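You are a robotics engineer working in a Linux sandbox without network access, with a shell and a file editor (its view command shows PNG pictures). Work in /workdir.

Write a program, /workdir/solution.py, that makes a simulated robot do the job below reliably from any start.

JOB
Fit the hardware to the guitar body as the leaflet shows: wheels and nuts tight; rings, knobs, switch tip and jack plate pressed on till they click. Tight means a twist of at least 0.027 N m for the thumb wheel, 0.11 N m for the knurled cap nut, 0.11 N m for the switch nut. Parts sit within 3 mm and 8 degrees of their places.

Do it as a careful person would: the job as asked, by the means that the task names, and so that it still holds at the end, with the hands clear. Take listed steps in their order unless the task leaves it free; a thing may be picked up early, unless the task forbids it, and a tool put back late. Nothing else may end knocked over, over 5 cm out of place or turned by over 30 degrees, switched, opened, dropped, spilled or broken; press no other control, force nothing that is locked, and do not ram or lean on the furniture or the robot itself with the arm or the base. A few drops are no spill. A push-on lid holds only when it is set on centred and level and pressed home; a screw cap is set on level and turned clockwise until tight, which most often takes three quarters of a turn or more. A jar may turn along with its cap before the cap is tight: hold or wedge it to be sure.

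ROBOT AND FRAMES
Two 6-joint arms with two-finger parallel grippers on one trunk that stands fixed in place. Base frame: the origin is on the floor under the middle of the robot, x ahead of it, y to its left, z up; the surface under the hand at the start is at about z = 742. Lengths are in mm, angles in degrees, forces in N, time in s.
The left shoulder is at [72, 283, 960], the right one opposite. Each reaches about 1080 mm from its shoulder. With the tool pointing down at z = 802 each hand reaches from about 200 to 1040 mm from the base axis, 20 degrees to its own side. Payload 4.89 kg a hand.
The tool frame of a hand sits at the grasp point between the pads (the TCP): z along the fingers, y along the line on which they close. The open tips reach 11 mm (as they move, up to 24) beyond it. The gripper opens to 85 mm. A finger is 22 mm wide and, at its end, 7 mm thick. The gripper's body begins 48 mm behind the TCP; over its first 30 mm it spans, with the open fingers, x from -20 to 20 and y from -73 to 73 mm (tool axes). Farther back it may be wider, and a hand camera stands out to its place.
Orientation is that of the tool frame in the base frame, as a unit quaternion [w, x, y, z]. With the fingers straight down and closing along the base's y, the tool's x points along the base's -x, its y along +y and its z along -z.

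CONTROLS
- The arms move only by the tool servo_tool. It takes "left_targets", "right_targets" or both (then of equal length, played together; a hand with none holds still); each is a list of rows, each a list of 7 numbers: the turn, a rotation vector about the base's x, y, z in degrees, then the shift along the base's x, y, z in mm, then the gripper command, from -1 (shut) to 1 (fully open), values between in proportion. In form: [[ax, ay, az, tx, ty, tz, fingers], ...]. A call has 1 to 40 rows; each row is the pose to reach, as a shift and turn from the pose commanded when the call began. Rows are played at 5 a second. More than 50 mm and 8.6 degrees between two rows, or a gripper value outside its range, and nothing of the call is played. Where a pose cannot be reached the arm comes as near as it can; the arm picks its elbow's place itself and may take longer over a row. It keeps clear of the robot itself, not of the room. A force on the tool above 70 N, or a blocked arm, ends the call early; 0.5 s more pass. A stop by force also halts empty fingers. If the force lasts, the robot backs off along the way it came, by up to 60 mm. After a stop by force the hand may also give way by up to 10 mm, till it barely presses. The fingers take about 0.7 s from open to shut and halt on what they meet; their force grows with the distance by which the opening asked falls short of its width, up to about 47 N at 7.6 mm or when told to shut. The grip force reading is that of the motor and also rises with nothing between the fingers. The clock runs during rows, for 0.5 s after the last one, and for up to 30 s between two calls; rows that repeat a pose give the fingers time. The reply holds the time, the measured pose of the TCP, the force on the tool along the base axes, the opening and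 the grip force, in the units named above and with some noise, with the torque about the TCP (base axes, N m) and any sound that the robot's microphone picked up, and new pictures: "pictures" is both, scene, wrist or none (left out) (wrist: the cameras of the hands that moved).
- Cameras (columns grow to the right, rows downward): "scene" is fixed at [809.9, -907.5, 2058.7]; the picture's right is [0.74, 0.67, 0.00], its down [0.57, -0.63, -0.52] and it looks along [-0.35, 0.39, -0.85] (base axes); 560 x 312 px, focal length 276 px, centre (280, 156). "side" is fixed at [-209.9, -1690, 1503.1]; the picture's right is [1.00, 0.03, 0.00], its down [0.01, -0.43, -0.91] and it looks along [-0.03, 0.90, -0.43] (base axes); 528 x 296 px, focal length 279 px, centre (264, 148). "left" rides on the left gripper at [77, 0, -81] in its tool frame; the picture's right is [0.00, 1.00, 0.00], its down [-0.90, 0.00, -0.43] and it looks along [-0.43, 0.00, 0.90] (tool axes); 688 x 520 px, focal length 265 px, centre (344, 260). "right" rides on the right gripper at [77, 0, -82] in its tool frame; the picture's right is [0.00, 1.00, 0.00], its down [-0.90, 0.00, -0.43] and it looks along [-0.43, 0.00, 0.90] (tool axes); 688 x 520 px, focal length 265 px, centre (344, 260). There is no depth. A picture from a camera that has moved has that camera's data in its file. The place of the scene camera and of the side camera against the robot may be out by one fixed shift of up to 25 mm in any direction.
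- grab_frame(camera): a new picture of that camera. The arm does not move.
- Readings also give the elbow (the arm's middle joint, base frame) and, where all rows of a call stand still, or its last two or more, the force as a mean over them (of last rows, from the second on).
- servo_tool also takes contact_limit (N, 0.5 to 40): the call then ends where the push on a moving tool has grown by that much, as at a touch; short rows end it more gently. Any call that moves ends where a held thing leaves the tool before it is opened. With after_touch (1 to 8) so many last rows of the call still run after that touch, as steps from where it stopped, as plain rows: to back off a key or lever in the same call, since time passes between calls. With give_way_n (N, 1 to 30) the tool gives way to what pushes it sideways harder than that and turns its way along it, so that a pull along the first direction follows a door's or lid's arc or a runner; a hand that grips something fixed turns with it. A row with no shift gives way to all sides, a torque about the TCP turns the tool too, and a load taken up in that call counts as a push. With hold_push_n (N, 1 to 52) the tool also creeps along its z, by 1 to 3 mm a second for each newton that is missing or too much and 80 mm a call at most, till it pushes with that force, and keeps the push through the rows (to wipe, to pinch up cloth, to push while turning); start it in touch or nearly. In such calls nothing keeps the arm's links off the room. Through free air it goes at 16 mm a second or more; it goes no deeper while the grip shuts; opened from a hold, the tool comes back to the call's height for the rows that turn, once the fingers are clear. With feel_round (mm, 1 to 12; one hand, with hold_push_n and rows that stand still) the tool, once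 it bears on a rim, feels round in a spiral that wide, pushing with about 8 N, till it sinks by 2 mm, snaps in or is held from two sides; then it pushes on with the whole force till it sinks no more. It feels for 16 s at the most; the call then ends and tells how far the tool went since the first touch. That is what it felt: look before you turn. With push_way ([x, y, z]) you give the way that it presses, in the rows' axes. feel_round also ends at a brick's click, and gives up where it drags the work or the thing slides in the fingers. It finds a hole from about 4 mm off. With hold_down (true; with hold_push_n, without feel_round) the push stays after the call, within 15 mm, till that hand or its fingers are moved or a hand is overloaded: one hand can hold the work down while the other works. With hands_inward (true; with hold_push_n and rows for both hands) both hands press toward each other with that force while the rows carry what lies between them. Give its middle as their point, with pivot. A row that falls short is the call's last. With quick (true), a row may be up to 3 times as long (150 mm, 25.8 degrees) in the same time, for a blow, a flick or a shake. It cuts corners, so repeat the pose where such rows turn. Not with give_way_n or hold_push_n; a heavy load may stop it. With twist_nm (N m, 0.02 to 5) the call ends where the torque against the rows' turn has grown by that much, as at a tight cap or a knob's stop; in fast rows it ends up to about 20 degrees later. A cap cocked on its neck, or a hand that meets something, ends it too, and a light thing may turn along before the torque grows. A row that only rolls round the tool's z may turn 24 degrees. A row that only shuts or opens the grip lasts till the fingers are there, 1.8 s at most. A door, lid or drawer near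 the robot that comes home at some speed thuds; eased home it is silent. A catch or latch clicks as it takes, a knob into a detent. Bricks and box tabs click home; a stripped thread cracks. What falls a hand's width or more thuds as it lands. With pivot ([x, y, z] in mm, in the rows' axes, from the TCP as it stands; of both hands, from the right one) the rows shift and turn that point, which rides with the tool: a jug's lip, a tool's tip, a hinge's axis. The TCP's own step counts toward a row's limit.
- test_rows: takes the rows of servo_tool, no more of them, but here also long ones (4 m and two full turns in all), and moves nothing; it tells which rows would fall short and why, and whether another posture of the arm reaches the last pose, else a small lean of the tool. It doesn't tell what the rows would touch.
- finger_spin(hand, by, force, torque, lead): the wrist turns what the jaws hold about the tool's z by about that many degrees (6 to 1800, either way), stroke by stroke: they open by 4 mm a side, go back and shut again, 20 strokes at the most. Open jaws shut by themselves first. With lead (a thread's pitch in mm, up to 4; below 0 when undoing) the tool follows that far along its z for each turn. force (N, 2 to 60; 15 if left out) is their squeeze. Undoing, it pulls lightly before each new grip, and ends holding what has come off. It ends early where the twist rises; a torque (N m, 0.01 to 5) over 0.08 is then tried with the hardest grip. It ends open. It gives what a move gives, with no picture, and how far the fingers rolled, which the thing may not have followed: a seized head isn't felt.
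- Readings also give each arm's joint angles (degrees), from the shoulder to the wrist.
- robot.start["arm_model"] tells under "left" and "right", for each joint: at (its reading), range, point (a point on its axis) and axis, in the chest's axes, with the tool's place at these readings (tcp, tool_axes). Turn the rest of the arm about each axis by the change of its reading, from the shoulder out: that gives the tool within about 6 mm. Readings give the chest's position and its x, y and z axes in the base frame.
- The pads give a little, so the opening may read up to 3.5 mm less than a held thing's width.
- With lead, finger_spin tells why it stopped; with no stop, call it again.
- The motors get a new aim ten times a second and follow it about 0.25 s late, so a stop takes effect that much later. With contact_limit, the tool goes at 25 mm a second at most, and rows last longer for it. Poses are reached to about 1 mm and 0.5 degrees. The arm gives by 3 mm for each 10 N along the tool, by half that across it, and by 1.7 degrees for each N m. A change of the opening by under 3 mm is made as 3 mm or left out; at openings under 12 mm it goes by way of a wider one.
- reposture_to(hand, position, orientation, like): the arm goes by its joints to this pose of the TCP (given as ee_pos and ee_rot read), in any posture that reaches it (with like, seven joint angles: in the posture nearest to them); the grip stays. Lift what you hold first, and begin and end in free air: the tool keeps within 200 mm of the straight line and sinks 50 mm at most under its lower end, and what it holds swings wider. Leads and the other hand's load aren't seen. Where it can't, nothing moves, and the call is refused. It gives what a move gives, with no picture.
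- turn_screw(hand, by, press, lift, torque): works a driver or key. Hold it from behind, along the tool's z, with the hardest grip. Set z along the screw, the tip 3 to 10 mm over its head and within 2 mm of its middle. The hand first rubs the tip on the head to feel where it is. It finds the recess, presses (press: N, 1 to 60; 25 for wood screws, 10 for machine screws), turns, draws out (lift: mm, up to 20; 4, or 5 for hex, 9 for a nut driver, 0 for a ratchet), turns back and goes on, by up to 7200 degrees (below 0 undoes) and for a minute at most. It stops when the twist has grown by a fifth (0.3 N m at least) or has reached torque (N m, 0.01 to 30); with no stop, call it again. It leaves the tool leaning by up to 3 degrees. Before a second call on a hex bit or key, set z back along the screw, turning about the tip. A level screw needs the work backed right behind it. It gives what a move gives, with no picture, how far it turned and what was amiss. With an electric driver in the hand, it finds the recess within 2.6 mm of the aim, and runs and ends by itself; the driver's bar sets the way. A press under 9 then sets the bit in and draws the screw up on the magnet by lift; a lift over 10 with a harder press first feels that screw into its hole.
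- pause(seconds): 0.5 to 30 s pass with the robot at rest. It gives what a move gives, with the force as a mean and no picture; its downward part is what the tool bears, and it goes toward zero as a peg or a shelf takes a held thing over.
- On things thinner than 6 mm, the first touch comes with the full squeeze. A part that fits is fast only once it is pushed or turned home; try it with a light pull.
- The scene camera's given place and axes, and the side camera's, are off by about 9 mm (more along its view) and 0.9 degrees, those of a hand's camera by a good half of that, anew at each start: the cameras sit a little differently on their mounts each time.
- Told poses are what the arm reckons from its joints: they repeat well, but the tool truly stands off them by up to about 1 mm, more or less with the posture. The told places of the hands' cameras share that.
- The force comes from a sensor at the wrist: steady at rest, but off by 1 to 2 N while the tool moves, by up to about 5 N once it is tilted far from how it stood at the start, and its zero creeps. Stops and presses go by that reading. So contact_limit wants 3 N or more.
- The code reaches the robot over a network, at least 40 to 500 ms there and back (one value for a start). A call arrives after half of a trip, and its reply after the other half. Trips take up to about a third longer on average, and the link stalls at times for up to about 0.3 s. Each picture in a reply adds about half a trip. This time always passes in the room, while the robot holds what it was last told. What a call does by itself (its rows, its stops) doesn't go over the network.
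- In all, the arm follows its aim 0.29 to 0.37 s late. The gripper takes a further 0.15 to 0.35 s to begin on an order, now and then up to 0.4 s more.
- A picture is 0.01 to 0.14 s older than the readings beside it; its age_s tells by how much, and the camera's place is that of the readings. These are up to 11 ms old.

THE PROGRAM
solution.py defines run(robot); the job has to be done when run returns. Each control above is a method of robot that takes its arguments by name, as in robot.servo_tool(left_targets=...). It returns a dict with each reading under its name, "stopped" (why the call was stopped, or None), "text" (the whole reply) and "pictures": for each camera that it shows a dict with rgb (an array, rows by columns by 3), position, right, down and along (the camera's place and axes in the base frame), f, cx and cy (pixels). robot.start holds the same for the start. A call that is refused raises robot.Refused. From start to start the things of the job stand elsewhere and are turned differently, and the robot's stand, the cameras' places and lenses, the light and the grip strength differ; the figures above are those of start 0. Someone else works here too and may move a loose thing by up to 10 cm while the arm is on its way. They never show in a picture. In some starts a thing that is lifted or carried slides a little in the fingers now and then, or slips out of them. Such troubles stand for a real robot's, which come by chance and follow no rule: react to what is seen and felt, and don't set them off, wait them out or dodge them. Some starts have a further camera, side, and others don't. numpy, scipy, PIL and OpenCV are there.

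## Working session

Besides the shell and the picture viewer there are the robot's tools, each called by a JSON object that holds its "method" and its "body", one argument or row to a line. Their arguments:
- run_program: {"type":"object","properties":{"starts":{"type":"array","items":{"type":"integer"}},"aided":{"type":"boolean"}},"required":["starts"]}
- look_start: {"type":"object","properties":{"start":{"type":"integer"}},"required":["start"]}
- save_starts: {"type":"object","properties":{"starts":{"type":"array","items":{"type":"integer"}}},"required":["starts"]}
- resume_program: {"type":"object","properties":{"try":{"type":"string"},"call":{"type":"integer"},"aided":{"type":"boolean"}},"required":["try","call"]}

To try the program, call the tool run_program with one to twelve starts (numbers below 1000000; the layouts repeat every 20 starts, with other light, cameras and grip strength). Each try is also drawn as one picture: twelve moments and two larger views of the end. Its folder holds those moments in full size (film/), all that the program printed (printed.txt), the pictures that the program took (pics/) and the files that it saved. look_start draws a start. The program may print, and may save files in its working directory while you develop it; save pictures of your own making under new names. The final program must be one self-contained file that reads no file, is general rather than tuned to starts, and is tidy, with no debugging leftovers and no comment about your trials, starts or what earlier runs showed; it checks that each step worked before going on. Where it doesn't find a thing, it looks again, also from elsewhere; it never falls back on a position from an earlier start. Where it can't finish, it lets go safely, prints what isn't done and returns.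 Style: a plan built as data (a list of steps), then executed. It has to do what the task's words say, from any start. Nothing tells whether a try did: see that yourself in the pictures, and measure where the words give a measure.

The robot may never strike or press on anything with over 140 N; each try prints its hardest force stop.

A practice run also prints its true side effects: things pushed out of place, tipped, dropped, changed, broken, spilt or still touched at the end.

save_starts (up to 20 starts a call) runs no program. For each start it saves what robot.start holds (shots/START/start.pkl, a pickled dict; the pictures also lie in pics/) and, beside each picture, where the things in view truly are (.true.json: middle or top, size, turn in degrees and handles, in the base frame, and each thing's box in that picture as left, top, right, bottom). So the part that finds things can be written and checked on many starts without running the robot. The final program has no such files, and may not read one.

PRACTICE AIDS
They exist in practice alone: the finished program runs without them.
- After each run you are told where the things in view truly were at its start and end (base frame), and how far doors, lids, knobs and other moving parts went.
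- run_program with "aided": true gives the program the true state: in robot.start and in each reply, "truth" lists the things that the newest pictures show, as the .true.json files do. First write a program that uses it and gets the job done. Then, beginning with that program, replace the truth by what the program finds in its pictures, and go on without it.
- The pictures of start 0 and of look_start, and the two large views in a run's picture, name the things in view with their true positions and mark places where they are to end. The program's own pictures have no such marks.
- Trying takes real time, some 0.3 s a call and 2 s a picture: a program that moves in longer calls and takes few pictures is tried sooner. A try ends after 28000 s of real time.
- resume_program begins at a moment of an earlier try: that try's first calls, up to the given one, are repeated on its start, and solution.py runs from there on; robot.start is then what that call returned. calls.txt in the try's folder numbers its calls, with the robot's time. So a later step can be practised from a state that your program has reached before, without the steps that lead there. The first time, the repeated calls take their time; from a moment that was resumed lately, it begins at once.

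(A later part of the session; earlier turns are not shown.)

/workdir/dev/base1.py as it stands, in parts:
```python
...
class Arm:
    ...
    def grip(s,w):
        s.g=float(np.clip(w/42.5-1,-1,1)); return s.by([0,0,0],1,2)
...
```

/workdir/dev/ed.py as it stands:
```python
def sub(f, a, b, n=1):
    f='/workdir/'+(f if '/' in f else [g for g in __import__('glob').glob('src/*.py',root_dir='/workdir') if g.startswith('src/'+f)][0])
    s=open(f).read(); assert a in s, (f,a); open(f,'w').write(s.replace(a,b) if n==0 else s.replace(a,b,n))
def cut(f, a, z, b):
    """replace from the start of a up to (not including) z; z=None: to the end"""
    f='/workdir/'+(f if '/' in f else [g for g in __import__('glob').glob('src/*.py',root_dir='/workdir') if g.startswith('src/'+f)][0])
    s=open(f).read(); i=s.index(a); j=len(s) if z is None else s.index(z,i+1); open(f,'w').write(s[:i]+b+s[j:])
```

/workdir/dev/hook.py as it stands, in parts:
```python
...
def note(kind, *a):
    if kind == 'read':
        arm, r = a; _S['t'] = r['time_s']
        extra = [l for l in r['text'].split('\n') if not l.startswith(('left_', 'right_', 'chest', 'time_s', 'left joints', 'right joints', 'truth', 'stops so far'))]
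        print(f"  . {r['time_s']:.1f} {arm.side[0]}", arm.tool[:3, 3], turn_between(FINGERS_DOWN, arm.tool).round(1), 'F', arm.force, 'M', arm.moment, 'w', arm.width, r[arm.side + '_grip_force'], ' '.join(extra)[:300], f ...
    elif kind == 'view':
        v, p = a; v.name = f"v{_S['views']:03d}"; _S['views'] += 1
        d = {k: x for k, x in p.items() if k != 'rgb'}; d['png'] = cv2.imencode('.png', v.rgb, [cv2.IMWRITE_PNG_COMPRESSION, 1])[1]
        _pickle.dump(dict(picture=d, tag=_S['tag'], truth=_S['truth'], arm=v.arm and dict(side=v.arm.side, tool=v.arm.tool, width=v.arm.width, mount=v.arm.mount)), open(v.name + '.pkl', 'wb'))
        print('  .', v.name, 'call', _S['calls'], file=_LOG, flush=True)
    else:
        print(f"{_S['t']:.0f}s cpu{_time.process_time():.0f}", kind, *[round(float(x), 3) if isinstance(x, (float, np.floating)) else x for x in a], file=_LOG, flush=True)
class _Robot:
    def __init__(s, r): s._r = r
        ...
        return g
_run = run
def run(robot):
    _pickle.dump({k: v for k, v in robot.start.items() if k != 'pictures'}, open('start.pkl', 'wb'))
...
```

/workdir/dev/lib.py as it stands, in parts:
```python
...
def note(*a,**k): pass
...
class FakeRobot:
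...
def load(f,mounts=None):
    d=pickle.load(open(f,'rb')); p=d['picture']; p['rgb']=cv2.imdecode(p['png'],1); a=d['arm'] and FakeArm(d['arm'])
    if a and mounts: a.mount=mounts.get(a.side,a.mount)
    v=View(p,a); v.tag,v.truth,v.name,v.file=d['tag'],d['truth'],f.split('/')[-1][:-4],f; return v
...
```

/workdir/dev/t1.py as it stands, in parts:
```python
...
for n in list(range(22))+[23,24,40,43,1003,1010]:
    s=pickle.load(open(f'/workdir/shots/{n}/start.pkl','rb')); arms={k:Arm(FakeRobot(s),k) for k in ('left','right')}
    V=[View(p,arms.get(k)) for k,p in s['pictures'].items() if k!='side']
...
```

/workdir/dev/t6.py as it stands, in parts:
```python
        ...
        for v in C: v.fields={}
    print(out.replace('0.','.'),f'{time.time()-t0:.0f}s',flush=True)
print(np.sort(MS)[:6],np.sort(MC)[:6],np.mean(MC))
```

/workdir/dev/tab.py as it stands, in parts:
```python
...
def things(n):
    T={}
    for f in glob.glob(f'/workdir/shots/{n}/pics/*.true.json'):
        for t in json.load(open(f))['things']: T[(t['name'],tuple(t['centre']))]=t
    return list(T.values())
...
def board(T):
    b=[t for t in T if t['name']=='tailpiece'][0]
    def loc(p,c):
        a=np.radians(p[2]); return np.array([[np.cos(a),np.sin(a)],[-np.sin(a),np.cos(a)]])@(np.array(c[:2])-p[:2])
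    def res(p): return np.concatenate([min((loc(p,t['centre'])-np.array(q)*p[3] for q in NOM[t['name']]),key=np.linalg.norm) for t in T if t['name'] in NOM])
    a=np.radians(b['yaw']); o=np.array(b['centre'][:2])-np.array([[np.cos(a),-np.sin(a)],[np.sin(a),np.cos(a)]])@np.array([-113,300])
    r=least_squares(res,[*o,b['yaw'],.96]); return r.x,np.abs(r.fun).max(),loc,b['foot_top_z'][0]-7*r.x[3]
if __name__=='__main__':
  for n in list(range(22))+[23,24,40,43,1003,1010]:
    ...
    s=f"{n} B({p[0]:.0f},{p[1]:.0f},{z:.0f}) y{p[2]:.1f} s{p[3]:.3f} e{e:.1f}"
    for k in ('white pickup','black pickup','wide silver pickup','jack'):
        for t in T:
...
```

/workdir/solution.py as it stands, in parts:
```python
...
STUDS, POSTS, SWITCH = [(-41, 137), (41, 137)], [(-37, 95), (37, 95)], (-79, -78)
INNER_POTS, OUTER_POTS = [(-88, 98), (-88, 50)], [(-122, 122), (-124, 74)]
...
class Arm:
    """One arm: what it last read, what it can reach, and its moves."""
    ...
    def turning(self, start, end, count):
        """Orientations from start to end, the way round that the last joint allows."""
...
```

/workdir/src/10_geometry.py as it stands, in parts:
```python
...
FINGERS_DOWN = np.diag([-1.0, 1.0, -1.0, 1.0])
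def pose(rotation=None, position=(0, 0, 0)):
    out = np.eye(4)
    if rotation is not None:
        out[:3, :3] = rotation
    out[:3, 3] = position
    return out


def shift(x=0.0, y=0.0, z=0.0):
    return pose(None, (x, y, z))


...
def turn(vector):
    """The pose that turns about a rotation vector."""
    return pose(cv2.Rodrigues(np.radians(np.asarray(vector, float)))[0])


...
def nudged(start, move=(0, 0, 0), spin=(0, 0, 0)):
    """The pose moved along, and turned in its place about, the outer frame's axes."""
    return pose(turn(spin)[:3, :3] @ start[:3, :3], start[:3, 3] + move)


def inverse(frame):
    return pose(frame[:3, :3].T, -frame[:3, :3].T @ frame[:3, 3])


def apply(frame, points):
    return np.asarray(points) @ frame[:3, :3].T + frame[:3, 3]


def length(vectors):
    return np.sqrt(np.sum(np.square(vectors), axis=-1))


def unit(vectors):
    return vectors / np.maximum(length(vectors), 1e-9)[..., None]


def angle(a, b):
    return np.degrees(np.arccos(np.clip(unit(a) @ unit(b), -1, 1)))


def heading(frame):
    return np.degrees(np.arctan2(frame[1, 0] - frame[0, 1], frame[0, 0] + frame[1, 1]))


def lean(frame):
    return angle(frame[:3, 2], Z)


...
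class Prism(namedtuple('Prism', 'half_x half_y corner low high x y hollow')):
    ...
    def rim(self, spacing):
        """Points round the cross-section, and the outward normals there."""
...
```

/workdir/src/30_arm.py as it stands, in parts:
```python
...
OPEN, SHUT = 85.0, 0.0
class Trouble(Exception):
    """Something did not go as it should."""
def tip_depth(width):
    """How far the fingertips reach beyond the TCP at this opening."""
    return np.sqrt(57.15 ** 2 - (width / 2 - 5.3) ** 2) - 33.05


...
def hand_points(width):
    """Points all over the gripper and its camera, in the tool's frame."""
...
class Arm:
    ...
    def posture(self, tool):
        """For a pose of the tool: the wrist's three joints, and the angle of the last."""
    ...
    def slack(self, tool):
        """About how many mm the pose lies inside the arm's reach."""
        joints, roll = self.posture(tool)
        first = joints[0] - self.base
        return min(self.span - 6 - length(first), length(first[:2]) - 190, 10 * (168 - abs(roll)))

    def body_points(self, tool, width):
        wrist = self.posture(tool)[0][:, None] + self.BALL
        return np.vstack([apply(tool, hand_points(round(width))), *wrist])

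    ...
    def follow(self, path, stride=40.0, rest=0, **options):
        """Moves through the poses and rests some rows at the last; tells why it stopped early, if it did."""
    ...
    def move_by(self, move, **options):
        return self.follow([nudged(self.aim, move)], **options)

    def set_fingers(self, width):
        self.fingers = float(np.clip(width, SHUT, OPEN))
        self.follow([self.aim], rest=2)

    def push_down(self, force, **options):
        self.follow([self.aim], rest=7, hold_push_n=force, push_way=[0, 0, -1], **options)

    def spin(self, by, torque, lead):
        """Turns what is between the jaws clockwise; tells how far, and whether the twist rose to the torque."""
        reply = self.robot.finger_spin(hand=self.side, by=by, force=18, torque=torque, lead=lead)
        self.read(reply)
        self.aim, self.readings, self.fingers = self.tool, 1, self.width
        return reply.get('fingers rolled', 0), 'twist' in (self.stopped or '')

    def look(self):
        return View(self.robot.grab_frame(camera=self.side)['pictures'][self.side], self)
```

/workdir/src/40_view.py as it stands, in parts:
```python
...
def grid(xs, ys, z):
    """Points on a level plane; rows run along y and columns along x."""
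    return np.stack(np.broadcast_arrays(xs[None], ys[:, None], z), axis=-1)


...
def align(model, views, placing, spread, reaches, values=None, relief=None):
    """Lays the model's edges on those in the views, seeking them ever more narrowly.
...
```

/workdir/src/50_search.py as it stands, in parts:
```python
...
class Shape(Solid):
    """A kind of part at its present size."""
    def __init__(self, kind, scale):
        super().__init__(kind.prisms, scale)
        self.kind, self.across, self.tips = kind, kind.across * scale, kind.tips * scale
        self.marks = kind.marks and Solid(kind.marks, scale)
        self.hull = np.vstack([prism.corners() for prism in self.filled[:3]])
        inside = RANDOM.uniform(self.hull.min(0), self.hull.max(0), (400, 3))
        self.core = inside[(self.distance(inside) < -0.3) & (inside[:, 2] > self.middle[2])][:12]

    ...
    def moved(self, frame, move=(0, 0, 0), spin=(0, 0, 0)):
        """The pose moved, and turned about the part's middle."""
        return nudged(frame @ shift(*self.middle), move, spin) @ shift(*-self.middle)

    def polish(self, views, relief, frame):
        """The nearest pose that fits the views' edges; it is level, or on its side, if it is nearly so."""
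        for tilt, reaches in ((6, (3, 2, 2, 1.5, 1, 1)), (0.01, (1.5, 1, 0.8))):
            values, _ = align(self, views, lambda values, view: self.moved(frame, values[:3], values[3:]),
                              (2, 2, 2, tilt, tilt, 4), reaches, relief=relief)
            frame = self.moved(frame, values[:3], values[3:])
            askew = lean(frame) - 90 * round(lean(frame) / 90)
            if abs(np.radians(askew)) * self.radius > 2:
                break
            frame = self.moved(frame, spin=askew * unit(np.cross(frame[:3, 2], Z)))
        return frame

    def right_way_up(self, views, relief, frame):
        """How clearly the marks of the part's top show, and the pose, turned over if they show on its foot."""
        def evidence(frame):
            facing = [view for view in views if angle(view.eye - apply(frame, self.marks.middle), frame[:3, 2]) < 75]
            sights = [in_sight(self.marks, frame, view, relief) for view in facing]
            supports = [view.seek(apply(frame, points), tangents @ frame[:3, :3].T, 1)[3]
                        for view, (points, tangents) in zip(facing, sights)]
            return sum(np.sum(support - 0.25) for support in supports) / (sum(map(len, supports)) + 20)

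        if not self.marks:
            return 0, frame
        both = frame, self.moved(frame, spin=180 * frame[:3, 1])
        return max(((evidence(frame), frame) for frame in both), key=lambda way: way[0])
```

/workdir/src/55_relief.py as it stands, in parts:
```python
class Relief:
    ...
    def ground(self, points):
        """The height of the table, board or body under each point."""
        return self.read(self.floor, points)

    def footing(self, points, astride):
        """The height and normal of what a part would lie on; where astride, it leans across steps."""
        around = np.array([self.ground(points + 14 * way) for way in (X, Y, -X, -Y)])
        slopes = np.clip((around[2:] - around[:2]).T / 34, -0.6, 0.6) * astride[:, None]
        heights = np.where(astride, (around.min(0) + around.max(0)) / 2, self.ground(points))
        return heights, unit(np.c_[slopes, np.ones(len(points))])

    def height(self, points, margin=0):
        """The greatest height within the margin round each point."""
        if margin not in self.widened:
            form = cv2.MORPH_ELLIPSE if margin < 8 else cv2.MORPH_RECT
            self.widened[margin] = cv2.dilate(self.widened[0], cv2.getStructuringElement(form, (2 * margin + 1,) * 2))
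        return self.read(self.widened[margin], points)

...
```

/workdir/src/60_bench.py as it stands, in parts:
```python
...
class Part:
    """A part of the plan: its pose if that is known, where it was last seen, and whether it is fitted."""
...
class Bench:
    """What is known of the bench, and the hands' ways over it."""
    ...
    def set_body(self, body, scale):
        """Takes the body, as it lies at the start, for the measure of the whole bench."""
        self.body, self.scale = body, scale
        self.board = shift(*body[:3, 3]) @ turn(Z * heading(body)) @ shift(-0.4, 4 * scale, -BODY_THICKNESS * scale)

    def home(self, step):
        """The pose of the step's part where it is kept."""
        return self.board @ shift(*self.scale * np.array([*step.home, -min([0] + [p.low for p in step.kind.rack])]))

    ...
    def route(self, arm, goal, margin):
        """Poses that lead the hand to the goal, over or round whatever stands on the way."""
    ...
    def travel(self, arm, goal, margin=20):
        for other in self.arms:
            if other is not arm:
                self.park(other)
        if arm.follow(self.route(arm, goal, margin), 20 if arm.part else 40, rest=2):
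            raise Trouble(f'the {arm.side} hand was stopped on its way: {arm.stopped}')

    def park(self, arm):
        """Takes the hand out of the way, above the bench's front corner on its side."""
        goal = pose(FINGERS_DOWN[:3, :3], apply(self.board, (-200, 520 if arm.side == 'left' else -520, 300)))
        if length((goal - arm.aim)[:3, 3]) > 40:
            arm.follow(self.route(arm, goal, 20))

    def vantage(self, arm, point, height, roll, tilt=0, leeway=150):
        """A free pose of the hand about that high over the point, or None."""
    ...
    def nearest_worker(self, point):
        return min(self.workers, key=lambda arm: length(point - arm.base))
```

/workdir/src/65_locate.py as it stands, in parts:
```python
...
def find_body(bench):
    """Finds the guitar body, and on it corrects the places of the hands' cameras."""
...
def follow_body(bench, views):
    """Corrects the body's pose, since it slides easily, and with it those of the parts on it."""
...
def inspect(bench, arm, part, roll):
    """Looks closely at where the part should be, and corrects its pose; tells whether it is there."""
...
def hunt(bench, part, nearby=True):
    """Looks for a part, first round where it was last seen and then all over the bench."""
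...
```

```bash
cd /workdir && python3 - <<'EOF'
import sys; sys.path.insert(0,'dev')
from ed import *
cut('50','        for tilt, reaches in ((6','    def right_way_up','''        for reaches in ((3, 2, 2, 1.5), (1.5, 1, 1, 0.8)):
            askew = lean(frame) - 90 * round(lean(frame) / 90)
            square = self.moved(frame, spin=askew * unit(np.cross(frame[:3, 2], Z)))
            frame, tilt = (square, 0.01) if length(apply(square - frame, self.hull)).max() < 2.5 else (frame, 6)
            values, _ = align(self, views, lambda values, view: self.moved(frame, values[:3], values[3:]),
                              (2, 2, 2, tilt, tilt, 4), reaches, relief=relief)
            frame = self.moved(frame, values[:3], values[3:])
        return frame

''')
EOF
cat > src/70_grasp.py <<'EOF'


# ---------------------------------------------------------------- choosing a grasp

# hold: the part's pose in the hand; direct: whether the part can be fitted without being set down first
Grasp = namedtuple('Grasp', 'cost arm tool hold width opening direct')

# How close the fingers come to other things, how much wider than the part they open, and what that costs.
ELBOW_ROOM = [(4, 14, 0), (1, 9, 4), (1, 5, 12)]


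def closing_ways(shape, up):
    """The directions, in the part's frame, along which the fingers might close on it."""
    if shape.kind.turns:
        ways = [X, Y, Z]
    else:
        level = np.degrees(np.arctan2(up[1], up[0])) + 90
        ways = [turn(Z * (level + step))[:3, 0] for step in range(0, 180, 30)] + [Z]
    return [side * way for way in ways for side in (1, -1) if abs(way @ up) < 0.6 and np.ptp(shape.hull @ way) < OPEN - 8]


def grips(part):
    """Ways to set the fingertips about the part, the plainest first: each a cost, and their pose in its frame."""
    shape, up = part.shape, part.pose[2, :3]
    found = []
    for closing in closing_ways(shape, up):
        down = unit(closing * (closing @ up) - up)
        approaches = [(20 + abs(pitch) / 10, apply(turn(closing * pitch), down)) for pitch in range(-45, 46, 15)]
        if abs(closing[2]) < 0.5 and angle(up, Z) < 50:
            approaches.append((0, -Z))
        for cost, approach in approaches:
            sideways = np.cross(closing, approach)
            half_length, half_depth = (np.ptp(shape.hull @ way) / 2 for way in (sideways, approach))
            depths = (min(half_depth, 6), 5 - half_depth) if cost else (shape.middle[2] - shape.tips,)
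            for offset, depth in itertools.product((0, 6, -6, 14, -14, 24, -24), depths):
                if abs(offset) < max(0.7 * half_length, 7):
                    tips = shape.middle + offset * sideways + depth * approach
                    found.append((cost + abs(offset) / 2, pose(np.c_[sideways, closing, approach], tips)))
    return sorted(found, key=lambda grip: grip[0])


def bite(shape, hold, width):
    """How far the lesser of the two pads overlaps the part."""
    points = apply(hold, shape.skin)
    inside = np.minimum(11 - np.abs(points[:, 0]), tip_depth(width) - points[:, 2])
    return min(inside[side * points[:, 1] > width / 2 - 0.8].max(initial=-9) for side in (1, -1))


def choose_grasp(bench, part, arms, direct_only=False):
    """The best way for one of these arms to take the part, or None."""
    relief, shape, best = bench.relief(part), part.shape, None
    for (cost, tips), arm, sway in itertools.product(grips(part), arms, (0, 12, -12)):
        cost += abs(sway) + 3 * (arm is not bench.nearest_worker(part.last_seen))
        width = np.ptp(shape.hull @ tips[:3, 1])
        tool = part.pose @ tips @ turn(X * sway) @ shift(z=-tip_depth(width))
        cost += abs(arm.posture(tool)[1]) / 60
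        if best and cost >= best.cost or arm.slack(nudged(tool, 25 * Z)) < 0 or arm.slack(tool) < 0:
            continue
        for margin, play, price in ELBOW_ROOM:
            opening = min(width + play, OPEN)
            back = max(0.4 - hand_room(relief, arm, tool, (width, opening), margin), 0) / -tool[2, 2]
            hold = shift(z=back + tip_depth(width)) @ inverse(tips)
            overlap = bite(shape, hold, width) / min(shape.thickness, 4)
            total = cost + price + 30 * max(1 - overlap, 0) + back / 2
            if overlap < 0.55 or best and total >= best.cost:
                continue
            if hand_room(relief, arm, tool @ shift(z=-back - 20), (opening,), margin) < 0:
                continue
            direct = placing(bench, relief, arm, part, hold) is not None
            total += 0 if direct else np.inf if direct_only else 30 + righting(arm, shape, hold, width)[0]
            if total < (best.cost if best else np.inf):
                best = Grasp(total, arm, tool @ shift(z=-back), hold, width, opening, direct)
    return best


def hand_room(relief, arm, tool, widths, margin):
    return min(relief.room(arm.body_points(tool, width), margin) for width in widths)


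def placing(bench, relief, arm, part, hold):
    """How the part, held so, is best turned about its z on its place; None if the hand can't bring it there."""
    step, shape = part.step, part.shape
    if angle(hold[:3, 2], -Z) > 14 or shape.kind.turns == 2 and abs(hold[1, 0]) < 0.9:
        return None
    options = []
    for yaw in np.arange(0, 360, 360 / (shape.kind.turns or 12)):
        tool = bench.place(step, step.seat) @ turn(Z * yaw) @ inverse(hold)
        rooms = [hand_room(relief, arm, tool, (shape.across, shape.across + 7), margin) for margin in (1, 4)]
        if min(arm.slack(tool), arm.slack(nudged(tool, 40 * Z))) > 0 and rooms[0] > -3:
            wanted = SCREWING_ROLL if step.finish == 'screw' else 0
            options.append((abs(arm.posture(tool)[1] - wanted) + 20 * (rooms[0] - rooms[1]), yaw))
    return turn(Z * min(options)[1]) if options else None


def righting(arm, shape, hold, width):
    """How to lean the hand so that the part, let go on a level top, ends as nearly upright as can be; with its cost."""
    part_up = hold[:3, 2]
    apart = angle(part_up, -Z)
    axis = unit(np.cross(-Z, part_up)) if apart < 170 else -Y
    options = [(np.inf, None)]
    for slant in np.minimum(np.arange(0, 56, 5), apart):
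        tool = FINGERS_DOWN @ turn(-axis * slant)
        hand_low = min(apply(tool, hand_points(round(opening)))[:, 2].min() for opening in (width, width + 5))
        fall = max(apply(tool @ hold, shape.hull)[:, 2].min() - hand_low, 0)
        left = apart - slant
        quarters = int((left + 47) / 90)
        if fall < 5 and (quarters == 0 or slant > 0):
            options.append((60 * quarters + 0.4 * abs(left - 90 * quarters) + 3 * fall, tool))
    return min(options, key=lambda option: option[0])


def free_spot(bench, arm):
    """A pose of the hand in which it can set its part down on the board, for a hand that can fit it."""
    part, relief = arm.part, bench.relief()
    shape, top = part.shape, bench.board[2, 3]
    leaning = righting(arm, shape, arm.hold, arm.width)[1]
    leaning = FINGERS_DOWN if leaning is None else leaning
    spots = apply(bench.board, grid(np.arange(-120, 121, 20), np.arange(-380, 381, 20), 0).reshape(-1, 3))
    place = bench.place(part.step, part.step.seat + 25) @ FINGERS_DOWN
    fitters = [worker for worker in bench.workers if worker.slack(place) > 0]
    for spot, yaw in itertools.product(sorted(spots, key=lambda spot: length(spot - arm.aim[:3, 3])), range(0, 360, 30)):
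        tool = turn(Z * yaw) @ leaning
        points = apply(tool @ arm.hold, shape.points)
        offset = spot - (*points.mean(0)[:2], points[:, 2].min())
        tool, points = nudged(tool, offset), points + offset
        if relief.height(points, 20).max() > top + 1 or relief.ground(spot + 1.5 * (points - spot)).min() < top - 1:
            continue
        again = pose(FINGERS_DOWN[:3, :3], spot + 25 * Z)
        if any(fitter.slack(again) > 20 and hand_room(relief, fitter, again, (50,), 8) > 0 for fitter in fitters):
            raised = nudged(tool, 15 * Z)
            if arm.slack(tool) > 20 and hand_room(relief, arm, raised, (arm.width + 10,), 8) > 8:
                return tool
    raise Trouble(f'there is no free spot for the {part.name}')
EOF
cat > src/80_fit.py <<'EOF'


# ---------------------------------------------------------------- handling the parts

SCREWING_ROLL = -75
ATTEMPTS = 8


def take(bench, part, grasp):
    """Closes the hand on the part."""
    arm = grasp.arm
    arm.fingers = grasp.opening
    bench.travel(arm, grasp.tool @ shift(z=-30), 8)
    arm.follow([grasp.tool], 2.5, rest=2, contact_limit=5)
    if length((arm.tool - grasp.tool)[:3, 3]) > 2.5:
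        raise Trouble(f'the hand met something on its way down to the {part.name}')
    reached = arm.tool
    arm.set_fingers(SHUT)
    note('took', part.name, arm.width, grasp.width, grasp.cost, grasp.direct, (inverse(grasp.tool) @ reached)[:3, 3])  # dev
    if abs(arm.width - grasp.width) > 2.5:
        part.pose = None
        raise Trouble(f'the hand did not get hold of the {part.name}')
    arm.part, part.pose = part, None
    arm.hold = nudged(grasp.hold, (inverse(reached) @ grasp.tool)[:3, 3] * (1, 0, 1))


def carry(bench, arm, goal):
    """Lifts the held part clear and brings the hand to the goal."""
    if arm.move_by(15 * Z, stride=4, contact_limit=15):
        raise Trouble(f'the {arm.part.name} did not come up')
    bench.travel(arm, goal, 8)


def let_go(arm):
    """Opens the fingers a little, notes where the part then is, and draws the hand back."""
    ease(arm)
    if arm.part:
        arm.part.put(arm.tool @ arm.hold)
    arm.part = None
    if arm.fingers < arm.width - 2 or arm.width < 2:
        arm.set_fingers(arm.width + 7)
    arm.follow([arm.aim @ shift(z=-25)], 8)


def ease(arm):
    if arm.force[2] > 3:
        arm.move_by(0.3 * arm.force[2] * Z, rest=1)


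def set_down(bench, arm, carrying=carry):
    """Sets the held part down on a free spot, more upright than it lay."""
    tool = free_spot(bench, arm)
    carrying(bench, arm, nudged(tool, 15 * Z))
    arm.follow([nudged(tool, -Z)], 1.5, contact_limit=3)
    arm.move_by(1.5 * Z)
    part = arm.part
    let_go(arm)
    if lean(part.pose) > 3:
        part.pose = None


def check_hold(arm, view):
    """Corrects the part's pose in the hand if it has slid between the pads."""
    shape = arm.part.shape

    def slid(values):
        return shape.moved(arm.hold, (values[0], 0, values[1]), values[2] * Y)

    values, supports = align(shape, [view], lambda values, view: arm.tool @ slid(values), (1.5, 1.5, 4),
                             (4, 3, 3, 2, 2, 1.5, 1, 1))
    note('hold', arm.part, supports[0].mean(), arm.tool @ arm.hold, arm.tool @ slid(values), [view], values)  # dev
    if length(apply(slid(values) - arm.hold, shape.hull)).max() > 1.5:
        arm.hold = slid(values)


def foot_height(bench, arm):
    """How high the held part's foot is above the body's top, at scale 1."""
    return (inverse(bench.body) @ arm.tool @ arm.hold)[2, 3] / bench.scale


def insert(bench, arm):
    """Brings the held part over its place and lets it down as far as it goes by itself."""
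    part, step = arm.part, arm.part.step
    turned = placing(bench, bench.relief(), arm, part, arm.hold)

    def tool(height):
        return bench.place(step, height) @ turned @ inverse(arm.hold)

    carry(bench, arm, tool(step.meets + 9))
    view = arm.look()
    follow_body(bench, [view])
    check_hold(arm, view)
    room = hand_room(bench.relief(), arm, tool(step.seat), (arm.width,), 0)
    lowest = step.seat + max(1 - room, -1)
    arm.follow([tool(step.meets + 3)], 3, rest=2, contact_limit=5)
    note('over', (inverse(tool(step.meets + 3)) @ arm.tool)[:3, 3])  # dev
    arm.follow([tool(lowest)], 1.5, contact_limit=4)
    note('down', foot_height(bench, arm), step.meets, step.rests, step.seat)  # dev
    if foot_height(bench, arm) > max(step.rests, lowest) + 1:
        arm.push_down(7)
        note('pushed', foot_height(bench, arm))  # dev
    if foot_height(bench, arm) > max(step.rests, lowest) + 1:
        arm.push_down(8, feel_round=3)
        note('felt', foot_height(bench, arm), (inverse(tool(0)) @ arm.tool)[:2, 3])  # dev
    if foot_height(bench, arm) > max(step.rests, lowest) + 2:
        raise Trouble(f'the {part.name} did not go onto its place')


def lay(bench, arm):
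    let_go(arm)


def press(bench, arm):
    """Presses the held part home: first in the grip, then with the fingertips from above."""
    part = arm.part
    for force in (12, 19, 26):
        if 'snap' not in arm.heard and part.shape.tips > 0:
            arm.push_down(force)
            note('press', force, foot_height(bench, arm), arm.heard)  # dev
    let_go(arm)
    if 'snap' not in arm.heard:
        opening = max(part.shape.across - 9, SHUT)
        above = bench.place(part.step, part.step.seat) @ shift(z=part.shape.hull[:, 2].max() + tip_depth(opening))
        above = above @ turn(Z * heading(inverse(above) @ arm.aim @ FINGERS_DOWN)) @ FINGERS_DOWN
        arm.follow([nudged(above, 12 * Z)], 8)
        arm.set_fingers(opening)
        arm.follow([nudged(above, -5 * Z)], 1.5, contact_limit=4)
        for force in (12, 22, 32, 42, 50):
            if 'snap' not in arm.heard:
                arm.push_down(force)
                note('press top', force, (inverse(above) @ arm.tool)[:3, 3], arm.heard)  # dev
        arm.move_by(35 * Z, stride=8)


def screw(bench, arm):
    """Runs the held part down its thread until the twist shows, twice over, that it is tight."""
    part, step = arm.part, arm.part.step
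    ease(arm)
    was_tight = False
    for _ in range(8):
        rolled, tight = arm.spin(1080, 1.6 * step.twist, 1 if foot_height(bench, arm) > step.seat + 1 else 0.5)
        note('spin', rolled, tight, foot_height(bench, arm), arm.stopped, arm.heard)  # dev
        if tight and was_tight and rolled < 90:
            return let_go(arm)
        if 'nothing' in (arm.stopped or '') or foot_height(bench, arm) < step.seat - 2:
            break
        was_tight = tight
    let_go(arm)
    raise Trouble(f'the {part.name} did not come tight')


FINISHES = {'lay': lay, 'press': press, 'screw': screw}


def misfit(bench, part):
    """How far the part is beside its place, how far above its seat, and how far it leans."""
    local = inverse(bench.place(part.step, part.step.seat)) @ part.pose
    return length(local[:2, 3]), local[2, 3], lean(local)


def attempt(bench, part):
    """One go at a step: it ends with the part fitted, or set down where it is easier to take."""
    if part.pose is None:
        hunt(bench, part)
    grasp = choose_grasp(bench, part, bench.workers)
    if not grasp:
        raise Trouble(f'no hand can get at the {part.name}')
    arm = grasp.arm
    if not inspect(bench, arm, part, arm.posture(grasp.tool)[1]):
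        raise Trouble(f'the {part.name} is not where it was')
    grasp = choose_grasp(bench, part, [arm])
    if not grasp:
        raise Trouble(f'the {arm.side} hand can not get at the {part.name}')
    take(bench, part, grasp)
    if not grasp.direct:
        return set_down(bench, arm)
    arm.heard = ''
    insert(bench, arm)
    FINISHES[part.step.finish](bench, arm)
    part.put(bench.place(part.step, part.step.seat))
    if inspect(bench, arm, part, arm.posture(arm.aim)[1]):
        beside, above, leaning = misfit(bench, part)
        note('misfit', part.name, beside, above, leaning)  # dev
        part.fitted = beside < 2.2 and abs(above) < 2 and leaning < 6
    if not part.fitted:
        raise Trouble(f'the {part.name} does not sit on its place')


def recover(bench):
    """After a trouble: frees the hands, and sets down what they still hold."""
    for arm in bench.workers:
        if arm.part and arm.width < 3:
            arm.part.put(arm.tool @ arm.hold)
            arm.part.pose, arm.part = None, None
        if arm.part:
            set_down(bench, arm)
        elif hand_room(bench.relief(), arm, arm.aim, (OPEN,), 8) < 20:
            let_go(arm)


def fit(bench, part):
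    for _ in range(ATTEMPTS):
        try:
            note('STEP', part.name)  # dev
            attempt(bench, part)
        except (Trouble, bench.robot.Refused) as trouble:
            print(f'{part.name}: {trouble}')
            note('TROUBLE', trouble)  # dev
            recover(bench)
        if part.fitted:
            return
    raise Trouble(f'the {part.name} could not be fitted')
EOF
cat > src/90_plan.py <<'EOF'


# ---------------------------------------------------------------- the plan

# home:  where on the board the part is kept; place: where on the body it goes
# meets, rests, seat: the height of its foot as it meets its place, as far as it sinks by itself, and at home
# twist: what it takes, in N m, to call it tight
Step = namedtuple('Step', 'kind home place meets rests seat finish twist', defaults=[0])

PLAN = [
    Step(TAILPIECE, (-117.4, 310), (0, 137), 18, 3.5, 3.5, 'lay'),
    Step(WHEEL, (-125, -250), POSTS[1], 16.6, 5, 2.2, 'screw', 0.027),
    Step(WHEEL, (-125, -315), POSTS[0], 16.6, 5, 2.2, 'screw', 0.027),
    Step(BRIDGE, (-65.4, 310), (0, 95), 16.6, 7.2, 7.2, 'lay'),
    Step(CAP_NUT, (-60, -250), STUDS[1], 18, 17.5, 10.1, 'screw', 0.11),
    Step(CAP_NUT, (-60, -315), STUDS[0], 18, 17.5, 10.1, 'screw', 0.11),
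    Step(SILVER_PICKUP, (6, 250), (0, 48), 0, -16, -16, 'lay'),
    Step(BLACK_PICKUP, (75, 250), (0, -12), 0, -16, -16, 'lay'),
    Step(WHITE_PICKUP, (135, 250), (0, -66), 0, -16, -16, 'lay'),
    Step(WIDE_RING, (6.5, 372.6), (0, 48), 10, 2, 0, 'press'),
    Step(NARROW_RING, (75.3, 372.6), (0, -12), 10, 2, 0, 'press'),
    Step(NARROW_RING, (135.3, 372.6), (0, -66), 10, 2, 0, 'press'),
    Step(JACK_PLATE, (70, -380), (-86, 157), 0, -11, -14.5, 'press'),
    Step(WASHER, (-125, -380), SWITCH, 22.2, 0, 0, 'lay'),
    Step(SWITCH_NUT, (-60, -380), SWITCH, 22.2, 8.2, 1.6, 'screw', 0.11),
    Step(SWITCH_TIP, (5, -380), SWITCH, 22.2, 17, 14.5, 'press'),
    Step(CREAM_KNOB, (70, -250), OUTER_POTS[0], 14.1, 5, 3, 'press'),
    Step(CREAM_KNOB, (70, -315), OUTER_POTS[1], 14.1, 5, 3, 'press'),
    Step(BLACK_KNOB, (5, -250), INNER_POTS[0], 14.1, 5, 3, 'press'),
    Step(BLACK_KNOB, (5, -315), INNER_POTS[1], 14.1, 5, 3, 'press'),
]


def take_stock(bench):
    """Lists the parts, and looks for those that tend to lie about."""
    shapes = {kind.name: Shape(kind, bench.scale) for kind, *_ in PLAN}
    bench.parts = [Part(step, shapes[step.kind.name], bench.home(step)) for step in PLAN]
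    for part in bench.parts:
        if part.step.kind is JACK_PLATE:
            inspect(bench, bench.nearest_worker(part.last_seen), part, 45)
        if part.pose is None:
            hunt(bench, part, nearby=False)


def run(robot):
    bench = Bench(robot)
    try:
        find_body(bench)
        take_stock(bench)
        for part in bench.parts:
            fit(bench, part)
    except (Trouble, robot.Refused) as trouble:
        print('Stopped:', trouble)
    for arm in bench.arms:
        bench.park(arm)
    undone = [step.kind.name for step, part in itertools.zip_longest(PLAN, bench.parts) if not (part and part.fitted)]
    print('Not fitted: ' + ', '.join(undone) if undone else 'All parts are fitted.')
EOF
python3 - <<'EOF'
import sys; sys.path.insert(0,'dev')
from ed import *
sub('50',"""        inside = RANDOM""","""        self.thickness = np.ptp(self.hull, axis=0).min()
        self.skin = np.array([(x, y, z) for prism in self.filled for x, y in prism.rim(1.5)[0]
                              for z in np.linspace(prism.low, prism.high, 5)])
        inside = RANDOM""")
sub('dev/hook.py',"""    else:
        print(f"{_S['t']""","""    elif kind in ('inspect', 'examine', 'hold'):
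        part, score, before, after, views, *more = a
        c = apply(after, part.shape.middle); ts = sorted(_S['truth'], key=lambda t: length(np.array(t.get('centre', (0, 0, 0))) - c))[:1]
        print(f"{_S['t']:.0f}s cpu{_time.process_time():.0f}", kind, part.name, [v.name for v in views], f'{score:.2f} d', (after - before)[:3, 3], f'lean {lean(after):.1f}', *more, *[(t['name'], t['centre'] - c.round(1), t['tilt']) for t in ts], file=_LOG, flush=True)
        _pickle.dump((kind, PLAN.index(part.step), _S['bench'].scale, score, before, after, [v.name for v in views], _S['bench'].body, _S['bench'].board), open('fits.pkl', 'ab'))
    else:
        print(f"{_S['t']""")
sub('dev/hook.py',"_run = run\n","""_init = Bench.__init__
def _init2(s, r): _init(s, r); _S['bench'] = s
Bench.__init__ = _init2
_run = run
""")
sub('dev/hook.py',"tag=_S['tag'], ","tag=_S['tag'], state='bench' in _S and (_S['bench'].body, _S['bench'].board, _S['bench'].scale, [(p.pose, p.last_seen, p.fitted) for p in _S['bench'].parts], {a.side: a.mount for a in _S['bench'].workers}), ")
EOF
cat > dev/t10.py <<'EOF'
# grasp planning from truth on all layouts
import lib; from lib import *
import tab
NM={'wide silver pickup':6,'black pickup':7,'white pickup':8}
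def bench_for(n):
    st=pickle.load(open(f'/workdir/shots/{n}/start.pkl','rb')); b=Bench(FakeRobot(st)); T=tab.things(n); p,e,loc,z=tab.board(T); s=p[3]
    b.set_body(shift(p[0],p[1],z)@turn(Z*p[2])@shift(.4,-4*s,42*s),s); sh={k.kind.name:Shape(k.kind,s) for k in PLAN}; b.parts=[Part(k,sh[k.kind.name],b.home(k)) for k in PLAN]
    b.workers=[a for a in b.arms if b.vantage(a,apply(b.body,(30,0,0)),190,0) is not None]
    R=b.relief()
    for t in T:
        if t['name'] in NM:
            q=b.parts[NM[t['name']]]; c=np.array(t['centre'])
            tilt=turn(Y*90) if t['tilt']==90 else np.eye(4); nn=R.footing(c[None],np.array([True]))[1][0]
            if 0<t['tilt']<90 and nn[2]>.999: nn=unit((c-b.board[:3,3])*(1,0,0))
            q.put(shift(*c)@turn(unit(np.cross(Z,nn))*(t['tilt'] if t['tilt']<90 else 0))@turn(Z*t['yaw'])@tilt@shift(*-q.shape.middle))
    return b
if __name__=='__main__':
  for n in range(20):
    b=bench_for(n); out=f'{n} '; t0=time.time()
    for q in b.parts:
        g=choose_grasp(b,q,b.workers)
        if not g: out+=f' [{q.name} NONE]'
        elif g.cost<6: out+=g.arm.side[0]
        else:
            out+=f' [{q.name} {g.arm.side[0]} c{g.cost:.0f} lean{angle(g.tool[:3,2],-Z):.0f} w{g.width:.0f}+{g.opening-g.width:.0f}'
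            if not g.direct:
                a=g.arm; a.part,a.hold,a.width,a.aim=q,g.hold,g.width,g.tool; q.pose=None
                try: F=free_spot(b,a); out+=f' ->{apply(inverse(b.board),(F@g.hold)[:3,3]).round()} l{lean(F@g.hold):.0f} t{angle(F[:3,2],-Z):.0f}'; a.fingers=0; a.aim=nudged(a.aim,15*Z); b.route(a,nudged(F,15*Z),8)
                except Trouble as e: out+=str(e)
                a.part=None
            out+=']'
        q.put(b.place(q.step,q.step.seat)); q.fitted=True
    print(out,f'{time.time()-t0:.0f}s',flush=True)
EOF
python3 dev/t10.py
```

```text
0 lrrlrrlll [wide ring l c35 lean0 w48+14 ->[ 20. 260.   0.] l0 t0]ll [jack plate r c11 lean0 w33+9]rrrrrrr 5s
1 lrrlrrlll [wide ring l c34 lean0 w49+14 ->[ 20. 260.   0.] l0 t0]ll [jack plate r c11 lean0 w34+9]rrrrrrr 5s
2 lrrlrrlll [wide ring l c36 lean0 w46+14 ->[  0. 240.   0.] l0 t0]ll [jack plate r c12 lean0 w31+9]r [switch nut r c6 lean0 w17+9]rrrrr 5s
3 lrrl [cap nut l c20 lean12 w14+9]rl [black pickup l c62 lean45 w65+14 ->[-100.  360.    0.] l0 t45] [white pickup l c70 lean19 w65+14 ->[120. 240.   0.] l0 t15] [wide ring l c36 lean0 w46+14 ->[  0. 240.   0.] l0 t0]ll [jack plate r c12 lean0 w32+9]r [switch nut r c6 lean0 w17+9]rrrrr 10s
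4 lrrlrrl [black pickup l c71 lean0 w69+14 ->[-77. 385.   5.] l35 t55]l [wide ring l c34 lean0 w49+14 ->[ 20. 260.   0.] l0 t0]ll [jack plate r c11 lean0 w33+9]rrrrrrr 6s
5 r [thumb wheel r c17 lean12 w15+9] [thumb wheel r c16 lean12 w15+9]rrrrr [white pickup r c12 lean17 w17+9] [wide ring r c35 lean0 w47+14 ->[ -0. 240.   0.] l0 t0]rr [jack plate r c12 lean0 w32+9] [switch washer r c7 lean0 w31+9] [switch nut r c6 lean0 w17+9]rrrrr 4s
6 lrrlrrl [black pickup l c58 lean45 w67+14 ->[-100.  380.    0.] l0 t45]l [wide ring l c35 lean0 w48+14 ->[ 20. 260.   0.] l0 t0]ll [jack plate r c11 lean0 w33+9]rrrrrrr 8s
7 r [thumb wheel r c17 lean12 w16+9] [thumb wheel r c17 lean12 w16+9]rrrrr [white pickup r c12 lean19 w18+9] [wide ring r c33 lean0 w50+14 ->[ 20. 260.   0.] l0 t0]rr [jack plate r c10 lean0 w34+14] [switch washer r c12 lean12 w33+14]rrrrrr 3s
8 lrrlrrlll [wide ring l c35 lean0 w47+14 ->[ 20. 260.   0.] l0 t0]ll [jack plate r c11 lean0 w32+14]r [switch nut r c6 lean0 w17+9]rrrrr 5s
9 lrrlrrlll [wide ring l c35 lean0 w47+14 ->[ 20. 260.   0.] l0 t0]ll [jack plate r c11 lean0 w32+9]rrrrrrr 5s
10 lrrlrrll [white pickup l c69 lean15 w24+14 ->[115. 243.   9.] l35 t55] [wide ring l c35 lean0 w47+14 ->[ 20. 260.   0.] l0 t0]ll [jack plate r c11 lean0 w32+9]rrrrrrr 6s
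11 lrrlrrll [white pickup l c20 lean12 w17+9] [wide ring l c35 lean0 w48+14 ->[ 20. 260.   0.] l0 t0]ll [jack plate r c11 lean0 w32+9]rrrrrrr 5s
12 lrrlrr [silver pickup l c35 lean0 w68+9 ->[120. 260.   0.] l0 t0] [black pickup l c38 lean0 w68+9 ->[120. 260.   0.] l0 t0]l [wide ring l c34 lean0 w49+14 ->[ 20. 260.   0.] l0 t0]ll [jack plate r c11 lean0 w33+9]rrrrrrr 6s
13 lrrllrl [black pickup l c9 lean0 w18+9] [white pickup l c68 lean30 w26+14 ->[120. 286.  13.] l35 t55] [wide ring l c34 lean0 w50+14 ->[ 20. 280.   0.] l0 t0]ll [jack plate r c9 lean0 w34+14]rrrrrrr 6s
14 lrrlrrl [black pickup l c93 lean12 w25+9 ->[115. 263.   5.] l35 t55the left hand has no way there]l [wide ring l c34 lean0 w50+14 ->[  0. 260.   0.] l0 t0]ll [jack plate r c9 lean0 w34+14]rrrrrrr 5s
15  [tailpiece l c17 lean0 w18+9]rrlrr [silver pickup l c52 lean18 w68+14 ->[120. 260.   0.] l0 t25]ll [wide ring l c34 lean0 w49+14 ->[ 20. 260.   0.] l0 t0]ll [jack plate r c10 lean0 w33+14]rrrrrrr 6s
16 lrrlrrll [white pickup l c12 lean0 w17+9] [wide ring l c35 lean0 w49+14 ->[ 20. 260.   0.] l0 t0]ll [jack plate r c11 lean0 w33+9]rrrrrrr 5s
17 lrrlrrlll [wide ring l c35 lean0 w48+14 ->[ 20. 260.   0.] l0 t0]ll [jack plate r c11 lean0 w32+9]rrrrrrr 5s
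18 lrrlrr [silver pickup l c7 lean0 w35+9]ll [wide ring l c35 lean0 w47+14 ->[ 20. 260.   0.] l0 t0]ll [jack plate r c12 lean0 w32+9]r [switch nut r c6 lean0 w17+9]rrrrr 5s
19 lrrlrrlll [wide ring l c34 lean0 w49+14 ->[ 20. 260.   0.] l0 t0]ll [jack plate r c11 lean0 w33+9]rrrrrrr 4s
```

```bash
cd /workdir && cat > /tmp/j.py <<'EOF'
import sys; sys.path.insert(0,'dev')
from t10 import *
for n in (3,5,7,13,14):
    b=bench_for(n); print(n,b.arms[0].base,b.arms[0].span,b.arms[0].wrist,b.arms[0].offset)
    for a in b.arms:
        f=lambda P:int(a.slack(shift(*P[:3,3])@shift(z=25)@turn(Z*np.degrees(np.arctan2(*(P[:3,3]-a.base)[1::-1])))@FINGERS_DOWN))
        print('  ',a.side,[f(b.home(q.step)) for q in b.parts],[f(b.place(q.step,q.step.seat)) for q in b.parts[:6]])
EOF
python3 /tmp/j.py
```

```text
3 [  59.8 -419.9  960.1] 817.012995747149 100.02206 134.02149
   right [6, 268, 276, -28, 208, 215, -43, -94, -141, -117, -165, -208, 97, 279, 218, 157, 87, 94, 147, 155] [19, 9, 69, 39, -13, 50]
   left [297, -6, -54, 250, -46, -91, 170, 108, 55, 199, 136, 80, -216, -103, -139, -177, -131, -173, -87, -131] [126, 77, 137, 107, 91, 159]
5 [  60.  -420.1  960.2] 817.0606409609371 100.01032000000001 133.95408
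   right [242, -51, -32, 269, 15, 30, 267, 302, 259, 258, 217, 179, 173, -1, 55, 114, 143, 154, 79, 92] [186, 191, 132, 161, 218, 156]
   left [103, -142, -184, 55, -188, -228, -22, -85, -140, 0, -64, -120, -360, -228, -270, -315, -284, -321, -236, -274] [-55, -102, -38, -71, -92, -20]
7 [  60.  -420.2  960. ] 816.9939766543683 100.0028700000001 134.0031
   right [263, -45, -46, 239, 25, 24, 251, 207, 165, 148, 110, 73, 170, -30, 37, 104, 161, 161, 94, 93] [271, 270, 214, 241, 301, 243]
   left [109, -95, -136, 57, -147, -186, -19, -87, -147, -11, -80, -140, -328, -179, -228, -277, -255, -290, -200, -237] [-41, -87, -17, -52, -81, -2]
13 [  60. -420.  960.] 817.0822866276856 100.09869999999997 134.05256
   right [-50, 276, 251, -80, 278, 301, -77, -124, -166, -173, -216, -255, 189, 232, 297, 253, 156, 175, 218, 238] [6, 7, 62, 34, -23, 34]
   left [196, 148, 97, 250, 104, 56, 287, 218, 158, 292, 223, 162, -79, 44, 5, -35, 9, -33, 58, 12] [258, 210, 278, 243, 218, 295]
14 [  60.  -419.9  960. ] 817.0076527770121 100.03930999999996 134.07055
   right [2, 253, 234, -29, 300, 299, -30, -79, -123, -122, -167, -208, 197, 223, 289, 261, 174, 188, 237, 252] [49, 47, 105, 76, 17, 79]
   left [298, 41, -7, 266, -2, -49, 185, 117, 58, 200, 131, 71, -186, -58, -98, -141, -99, -141, -50, -94] [152, 102, 170, 135, 112, 189]
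```

```bash
cd /workdir && cat > dev/e9.py <<'EOF'

def run(robot):
    a=Arm(robot,'right')
    for bearing in (-50,0,50):
        d=turn(Z*bearing)[:3,0]
        for z in (780,880):
          out=[]
          for roll in (0,90,160,-90):
            T=shift(*(a.base*(1,1,0)+450*d+Z*900))@FINGERS_DOWN; T=T@turn(Z*(roll-a.posture(T)[1]))
            path=[pose(f[:3,:3],T[:3,3]) for f in a.turning(a.aim,T,2)]; a.follow(path)
            rows=[[0,0,0,*map(float,-d*10*k+Z*(z-900)),1] for k in range(36)]
            t=robot.test_rows(right_targets=rows)['text']
            print(bearing,z,roll,t[:230].replace('\n',' ') if z==780 and roll==0 else t[:70].replace('\n',' '))
    T=shift(*(a.base*(1,1,0)+450*d+Z*900))@FINGERS_DOWN; T=T@turn(Z*-a.posture(T)[1]); a.follow([T])
    rows=[[0,0,0,*map(float,d*(400+3*k)+Z*(840-900)),1] for k in range(40)]
    print(robot.test_rows(right_targets=rows)['text'][:200],[int(a.slack(nudged(T,r[3:6]))) for r in rows])
EOF
cat src/*.py dev/e9.py dev/hook.py > solution.py
```

```text
(no output)
```

{"method": "run_program", "body": {
  "starts": [5]
}}

```text
start 5: the program ran to its end; ended at 119 s after 56 calls; force stops 0; side effects: none; picture: runs/013_start5/film.png
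truly, at the start (base frame, mm): white pickup middle [771.0, -426.0, 762.0], turned -156.0 degrees; black pickup middle [654.0, -345.0, 767.0], turned 102.0 degrees; wide silver pickup middle [543.0, -138.0, 760.0], turned -30.0 degrees; guitar bridge middle [608.0, -246.0, 766.0], turned -38.0 degrees; tailpiece middle [570.0, -216.0, 767.0], turned -38.0 degrees; switch washer middle [167.0, -720.0, 762.0], turned -128.0 degrees; narrow pickup ring middle [793.0, -315.0, 763.0], turned -38.0 degrees; narrow pickup ring middle [748.0, -281.0, 763.0], turned -38.0 degrees; wide pickup ring middle [698.0, -241.0, 763.0], turned -38.0 degrees; thumb wheel middle [242.0, -624.0, 763.0], turned -128.0 degrees; knurled cap nut middle [290.0, -662.0, 768.0], turned -128.0 degrees; thumb wheel middle [204.0, -672.0, 763.0], turned -128.0 degrees; knurled cap nut middle [252.0, -709.0, 768.0], turned -128.0 degrees; black knob middle [338.0, -699.0, 768.0], turned -128.0 degrees; black knob middle [300.0, -747.0, 768.0], turned -128.0 degrees; cream knob middle [385.0, -736.0, 768.0], turned -128.0 degrees
truly, at the end (base frame, mm): white pickup middle [771.0, -426.0, 762.0], turned -156.0 degrees; black pickup middle [654.0, -345.0, 767.0], turned 102.0 degrees; wide silver pickup middle [543.0, -138.0, 760.0], turned -30.0 degrees; guitar bridge middle [608.0, -246.0, 766.0], turned -38.0 degrees; tailpiece middle [570.0, -216.0, 767.0], turned -38.0 degrees; narrow pickup ring middle [793.0, -315.0, 763.0], turned -38.0 degrees; narrow pickup ring middle [748.0, -281.0, 763.0], turned -38.0 degrees; wide pickup ring middle [698.0, -241.0, 763.0], turned -38.0 degrees; jack plate middle [382.0, -833.0, 763.0], turned 130.0 degrees; folded red t-shirt middle [685.0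, 127.0, 771.0], turned -127.0 degrees; folded red t-shirt middle [702.0, 121.0, 750.0], turned -129.0 degrees
, 25, 26, 27, 28, 2
-50 780 160 right hand would fall short: row 20, 21, 22, 23, 24, 25, 26, 27, 28, 2
-50 780 -90 right hand would fall short: row 20, 21, 22, 23, 24, 25, 26, 27, 28, 2
-50 880 0 right hand would fall short: row 25, 26, 27, 28, 29, 30, 31, 32, 33, 3
-50 880 90 right hand would fall short: row 26, 27, 28, 29, 30, 31, 32, 33, 34, 3
-50 880 160 right hand would fall short: row 27, 28, 29, 30, 31, 32, 33, 34, 35, 3
-50 880 -90 right hand would fall short: row 26, 27, 28, 29, 30, 31, 32, 33, 34, 3
0 780 0 right hand would fall short: row 20, 21, 22, 23, 24, 25, 26, 27, 28, 29, 30, 31, 32, 33, 34, 35, 36 (row 20: the arm would meet the robot's body; short by 11.0 mm and 0.0 degrees; no clear posture reaches the last pose from here)
0 780 90 right hand would fall short: row 20, 21, 22, 23, 24, 25, 26, 27, 28, 2
0 780 160 right hand would fall short: row 20, 21, 22, 23, 24, 25, 26, 27, 28, 2
0 780 -90 right hand would fall short: row 20, 21, 22, 23, 24, 25, 26, 27, 28, 2
0 880 0 right hand would fall short: row 25, 26, 27, 28, 29, 30, 31, 32, 33, 3
0 880 90 right hand would fall short: row 26, 27, 28, 29, 30, 31, 32, 33, 34, 3
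0 880 160 right hand would fall short: row 27, 28, 29, 30, 31, 32, 33, 34, 35, 3
0 880 -90 right hand would fall short: row 26, 27, 28, 29, 30, 31, 32, 33, 34, 3
50 780 0 right hand would fall short: row 20, 21, 22, 23, 24, 25, 26, 27, 28, 29, 30, 31, 32, 33, 34, 35, 36 (row 20: the arm would meet the robot's body; short by 11.0 mm and 0.0 degrees; no clear posture reaches the last pose from here)
50 780 90 right hand would fall short: row 20, 21, 22, 23, 24, 25, 26, 27, 28, 2
50 780 160 right hand would fall short: row 20, 21, 22, 23, 24, 25, 26, 27, 28, 2
50 780 -90 right hand would fall short: row 20, 21, 22, 23, 24, 25, 26, 27, 28, 2
50 880 0 right hand would fall short: row 25, 26, 27, 28, 29, 30, 31, 32, 33, 3
50 880 90 right hand would fall short: row 26, 27, 28, 29, 30, 31, 32, 33, 34, 3
50 880 160 right hand would fall short: row 27, 28, 29, 30, 31, 32, 33, 34, 35, 3
50 880 -90 right hand would fall short: row 26, 27, 28, 29, 30, 31, 32, 33, 34, 3
right hand would fall short: row 1, 2, 3, 4, 5, 6, 7, 8, 9, 10, 11, 12, 13, 14, 15, 16, 17, 18, 19, 20, 21, 22, 23, 24, 25, 26, 27, 28, 29, 30, 31, 32, 33, 34, 35, 36, 37, 38, 39, 40 (row 1: the arm w [61, 58, 55, 52, 49, 46, 43, 40, 37, 34, 31, 28, 25, 22, 19, 16, 13, 10, 7, 4, 1, -1, -4, -7, -10, -13, -16, -19, -22, -25, -28, -31, -34, -37, -40, -43, -46, -49, -52, -55]
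```

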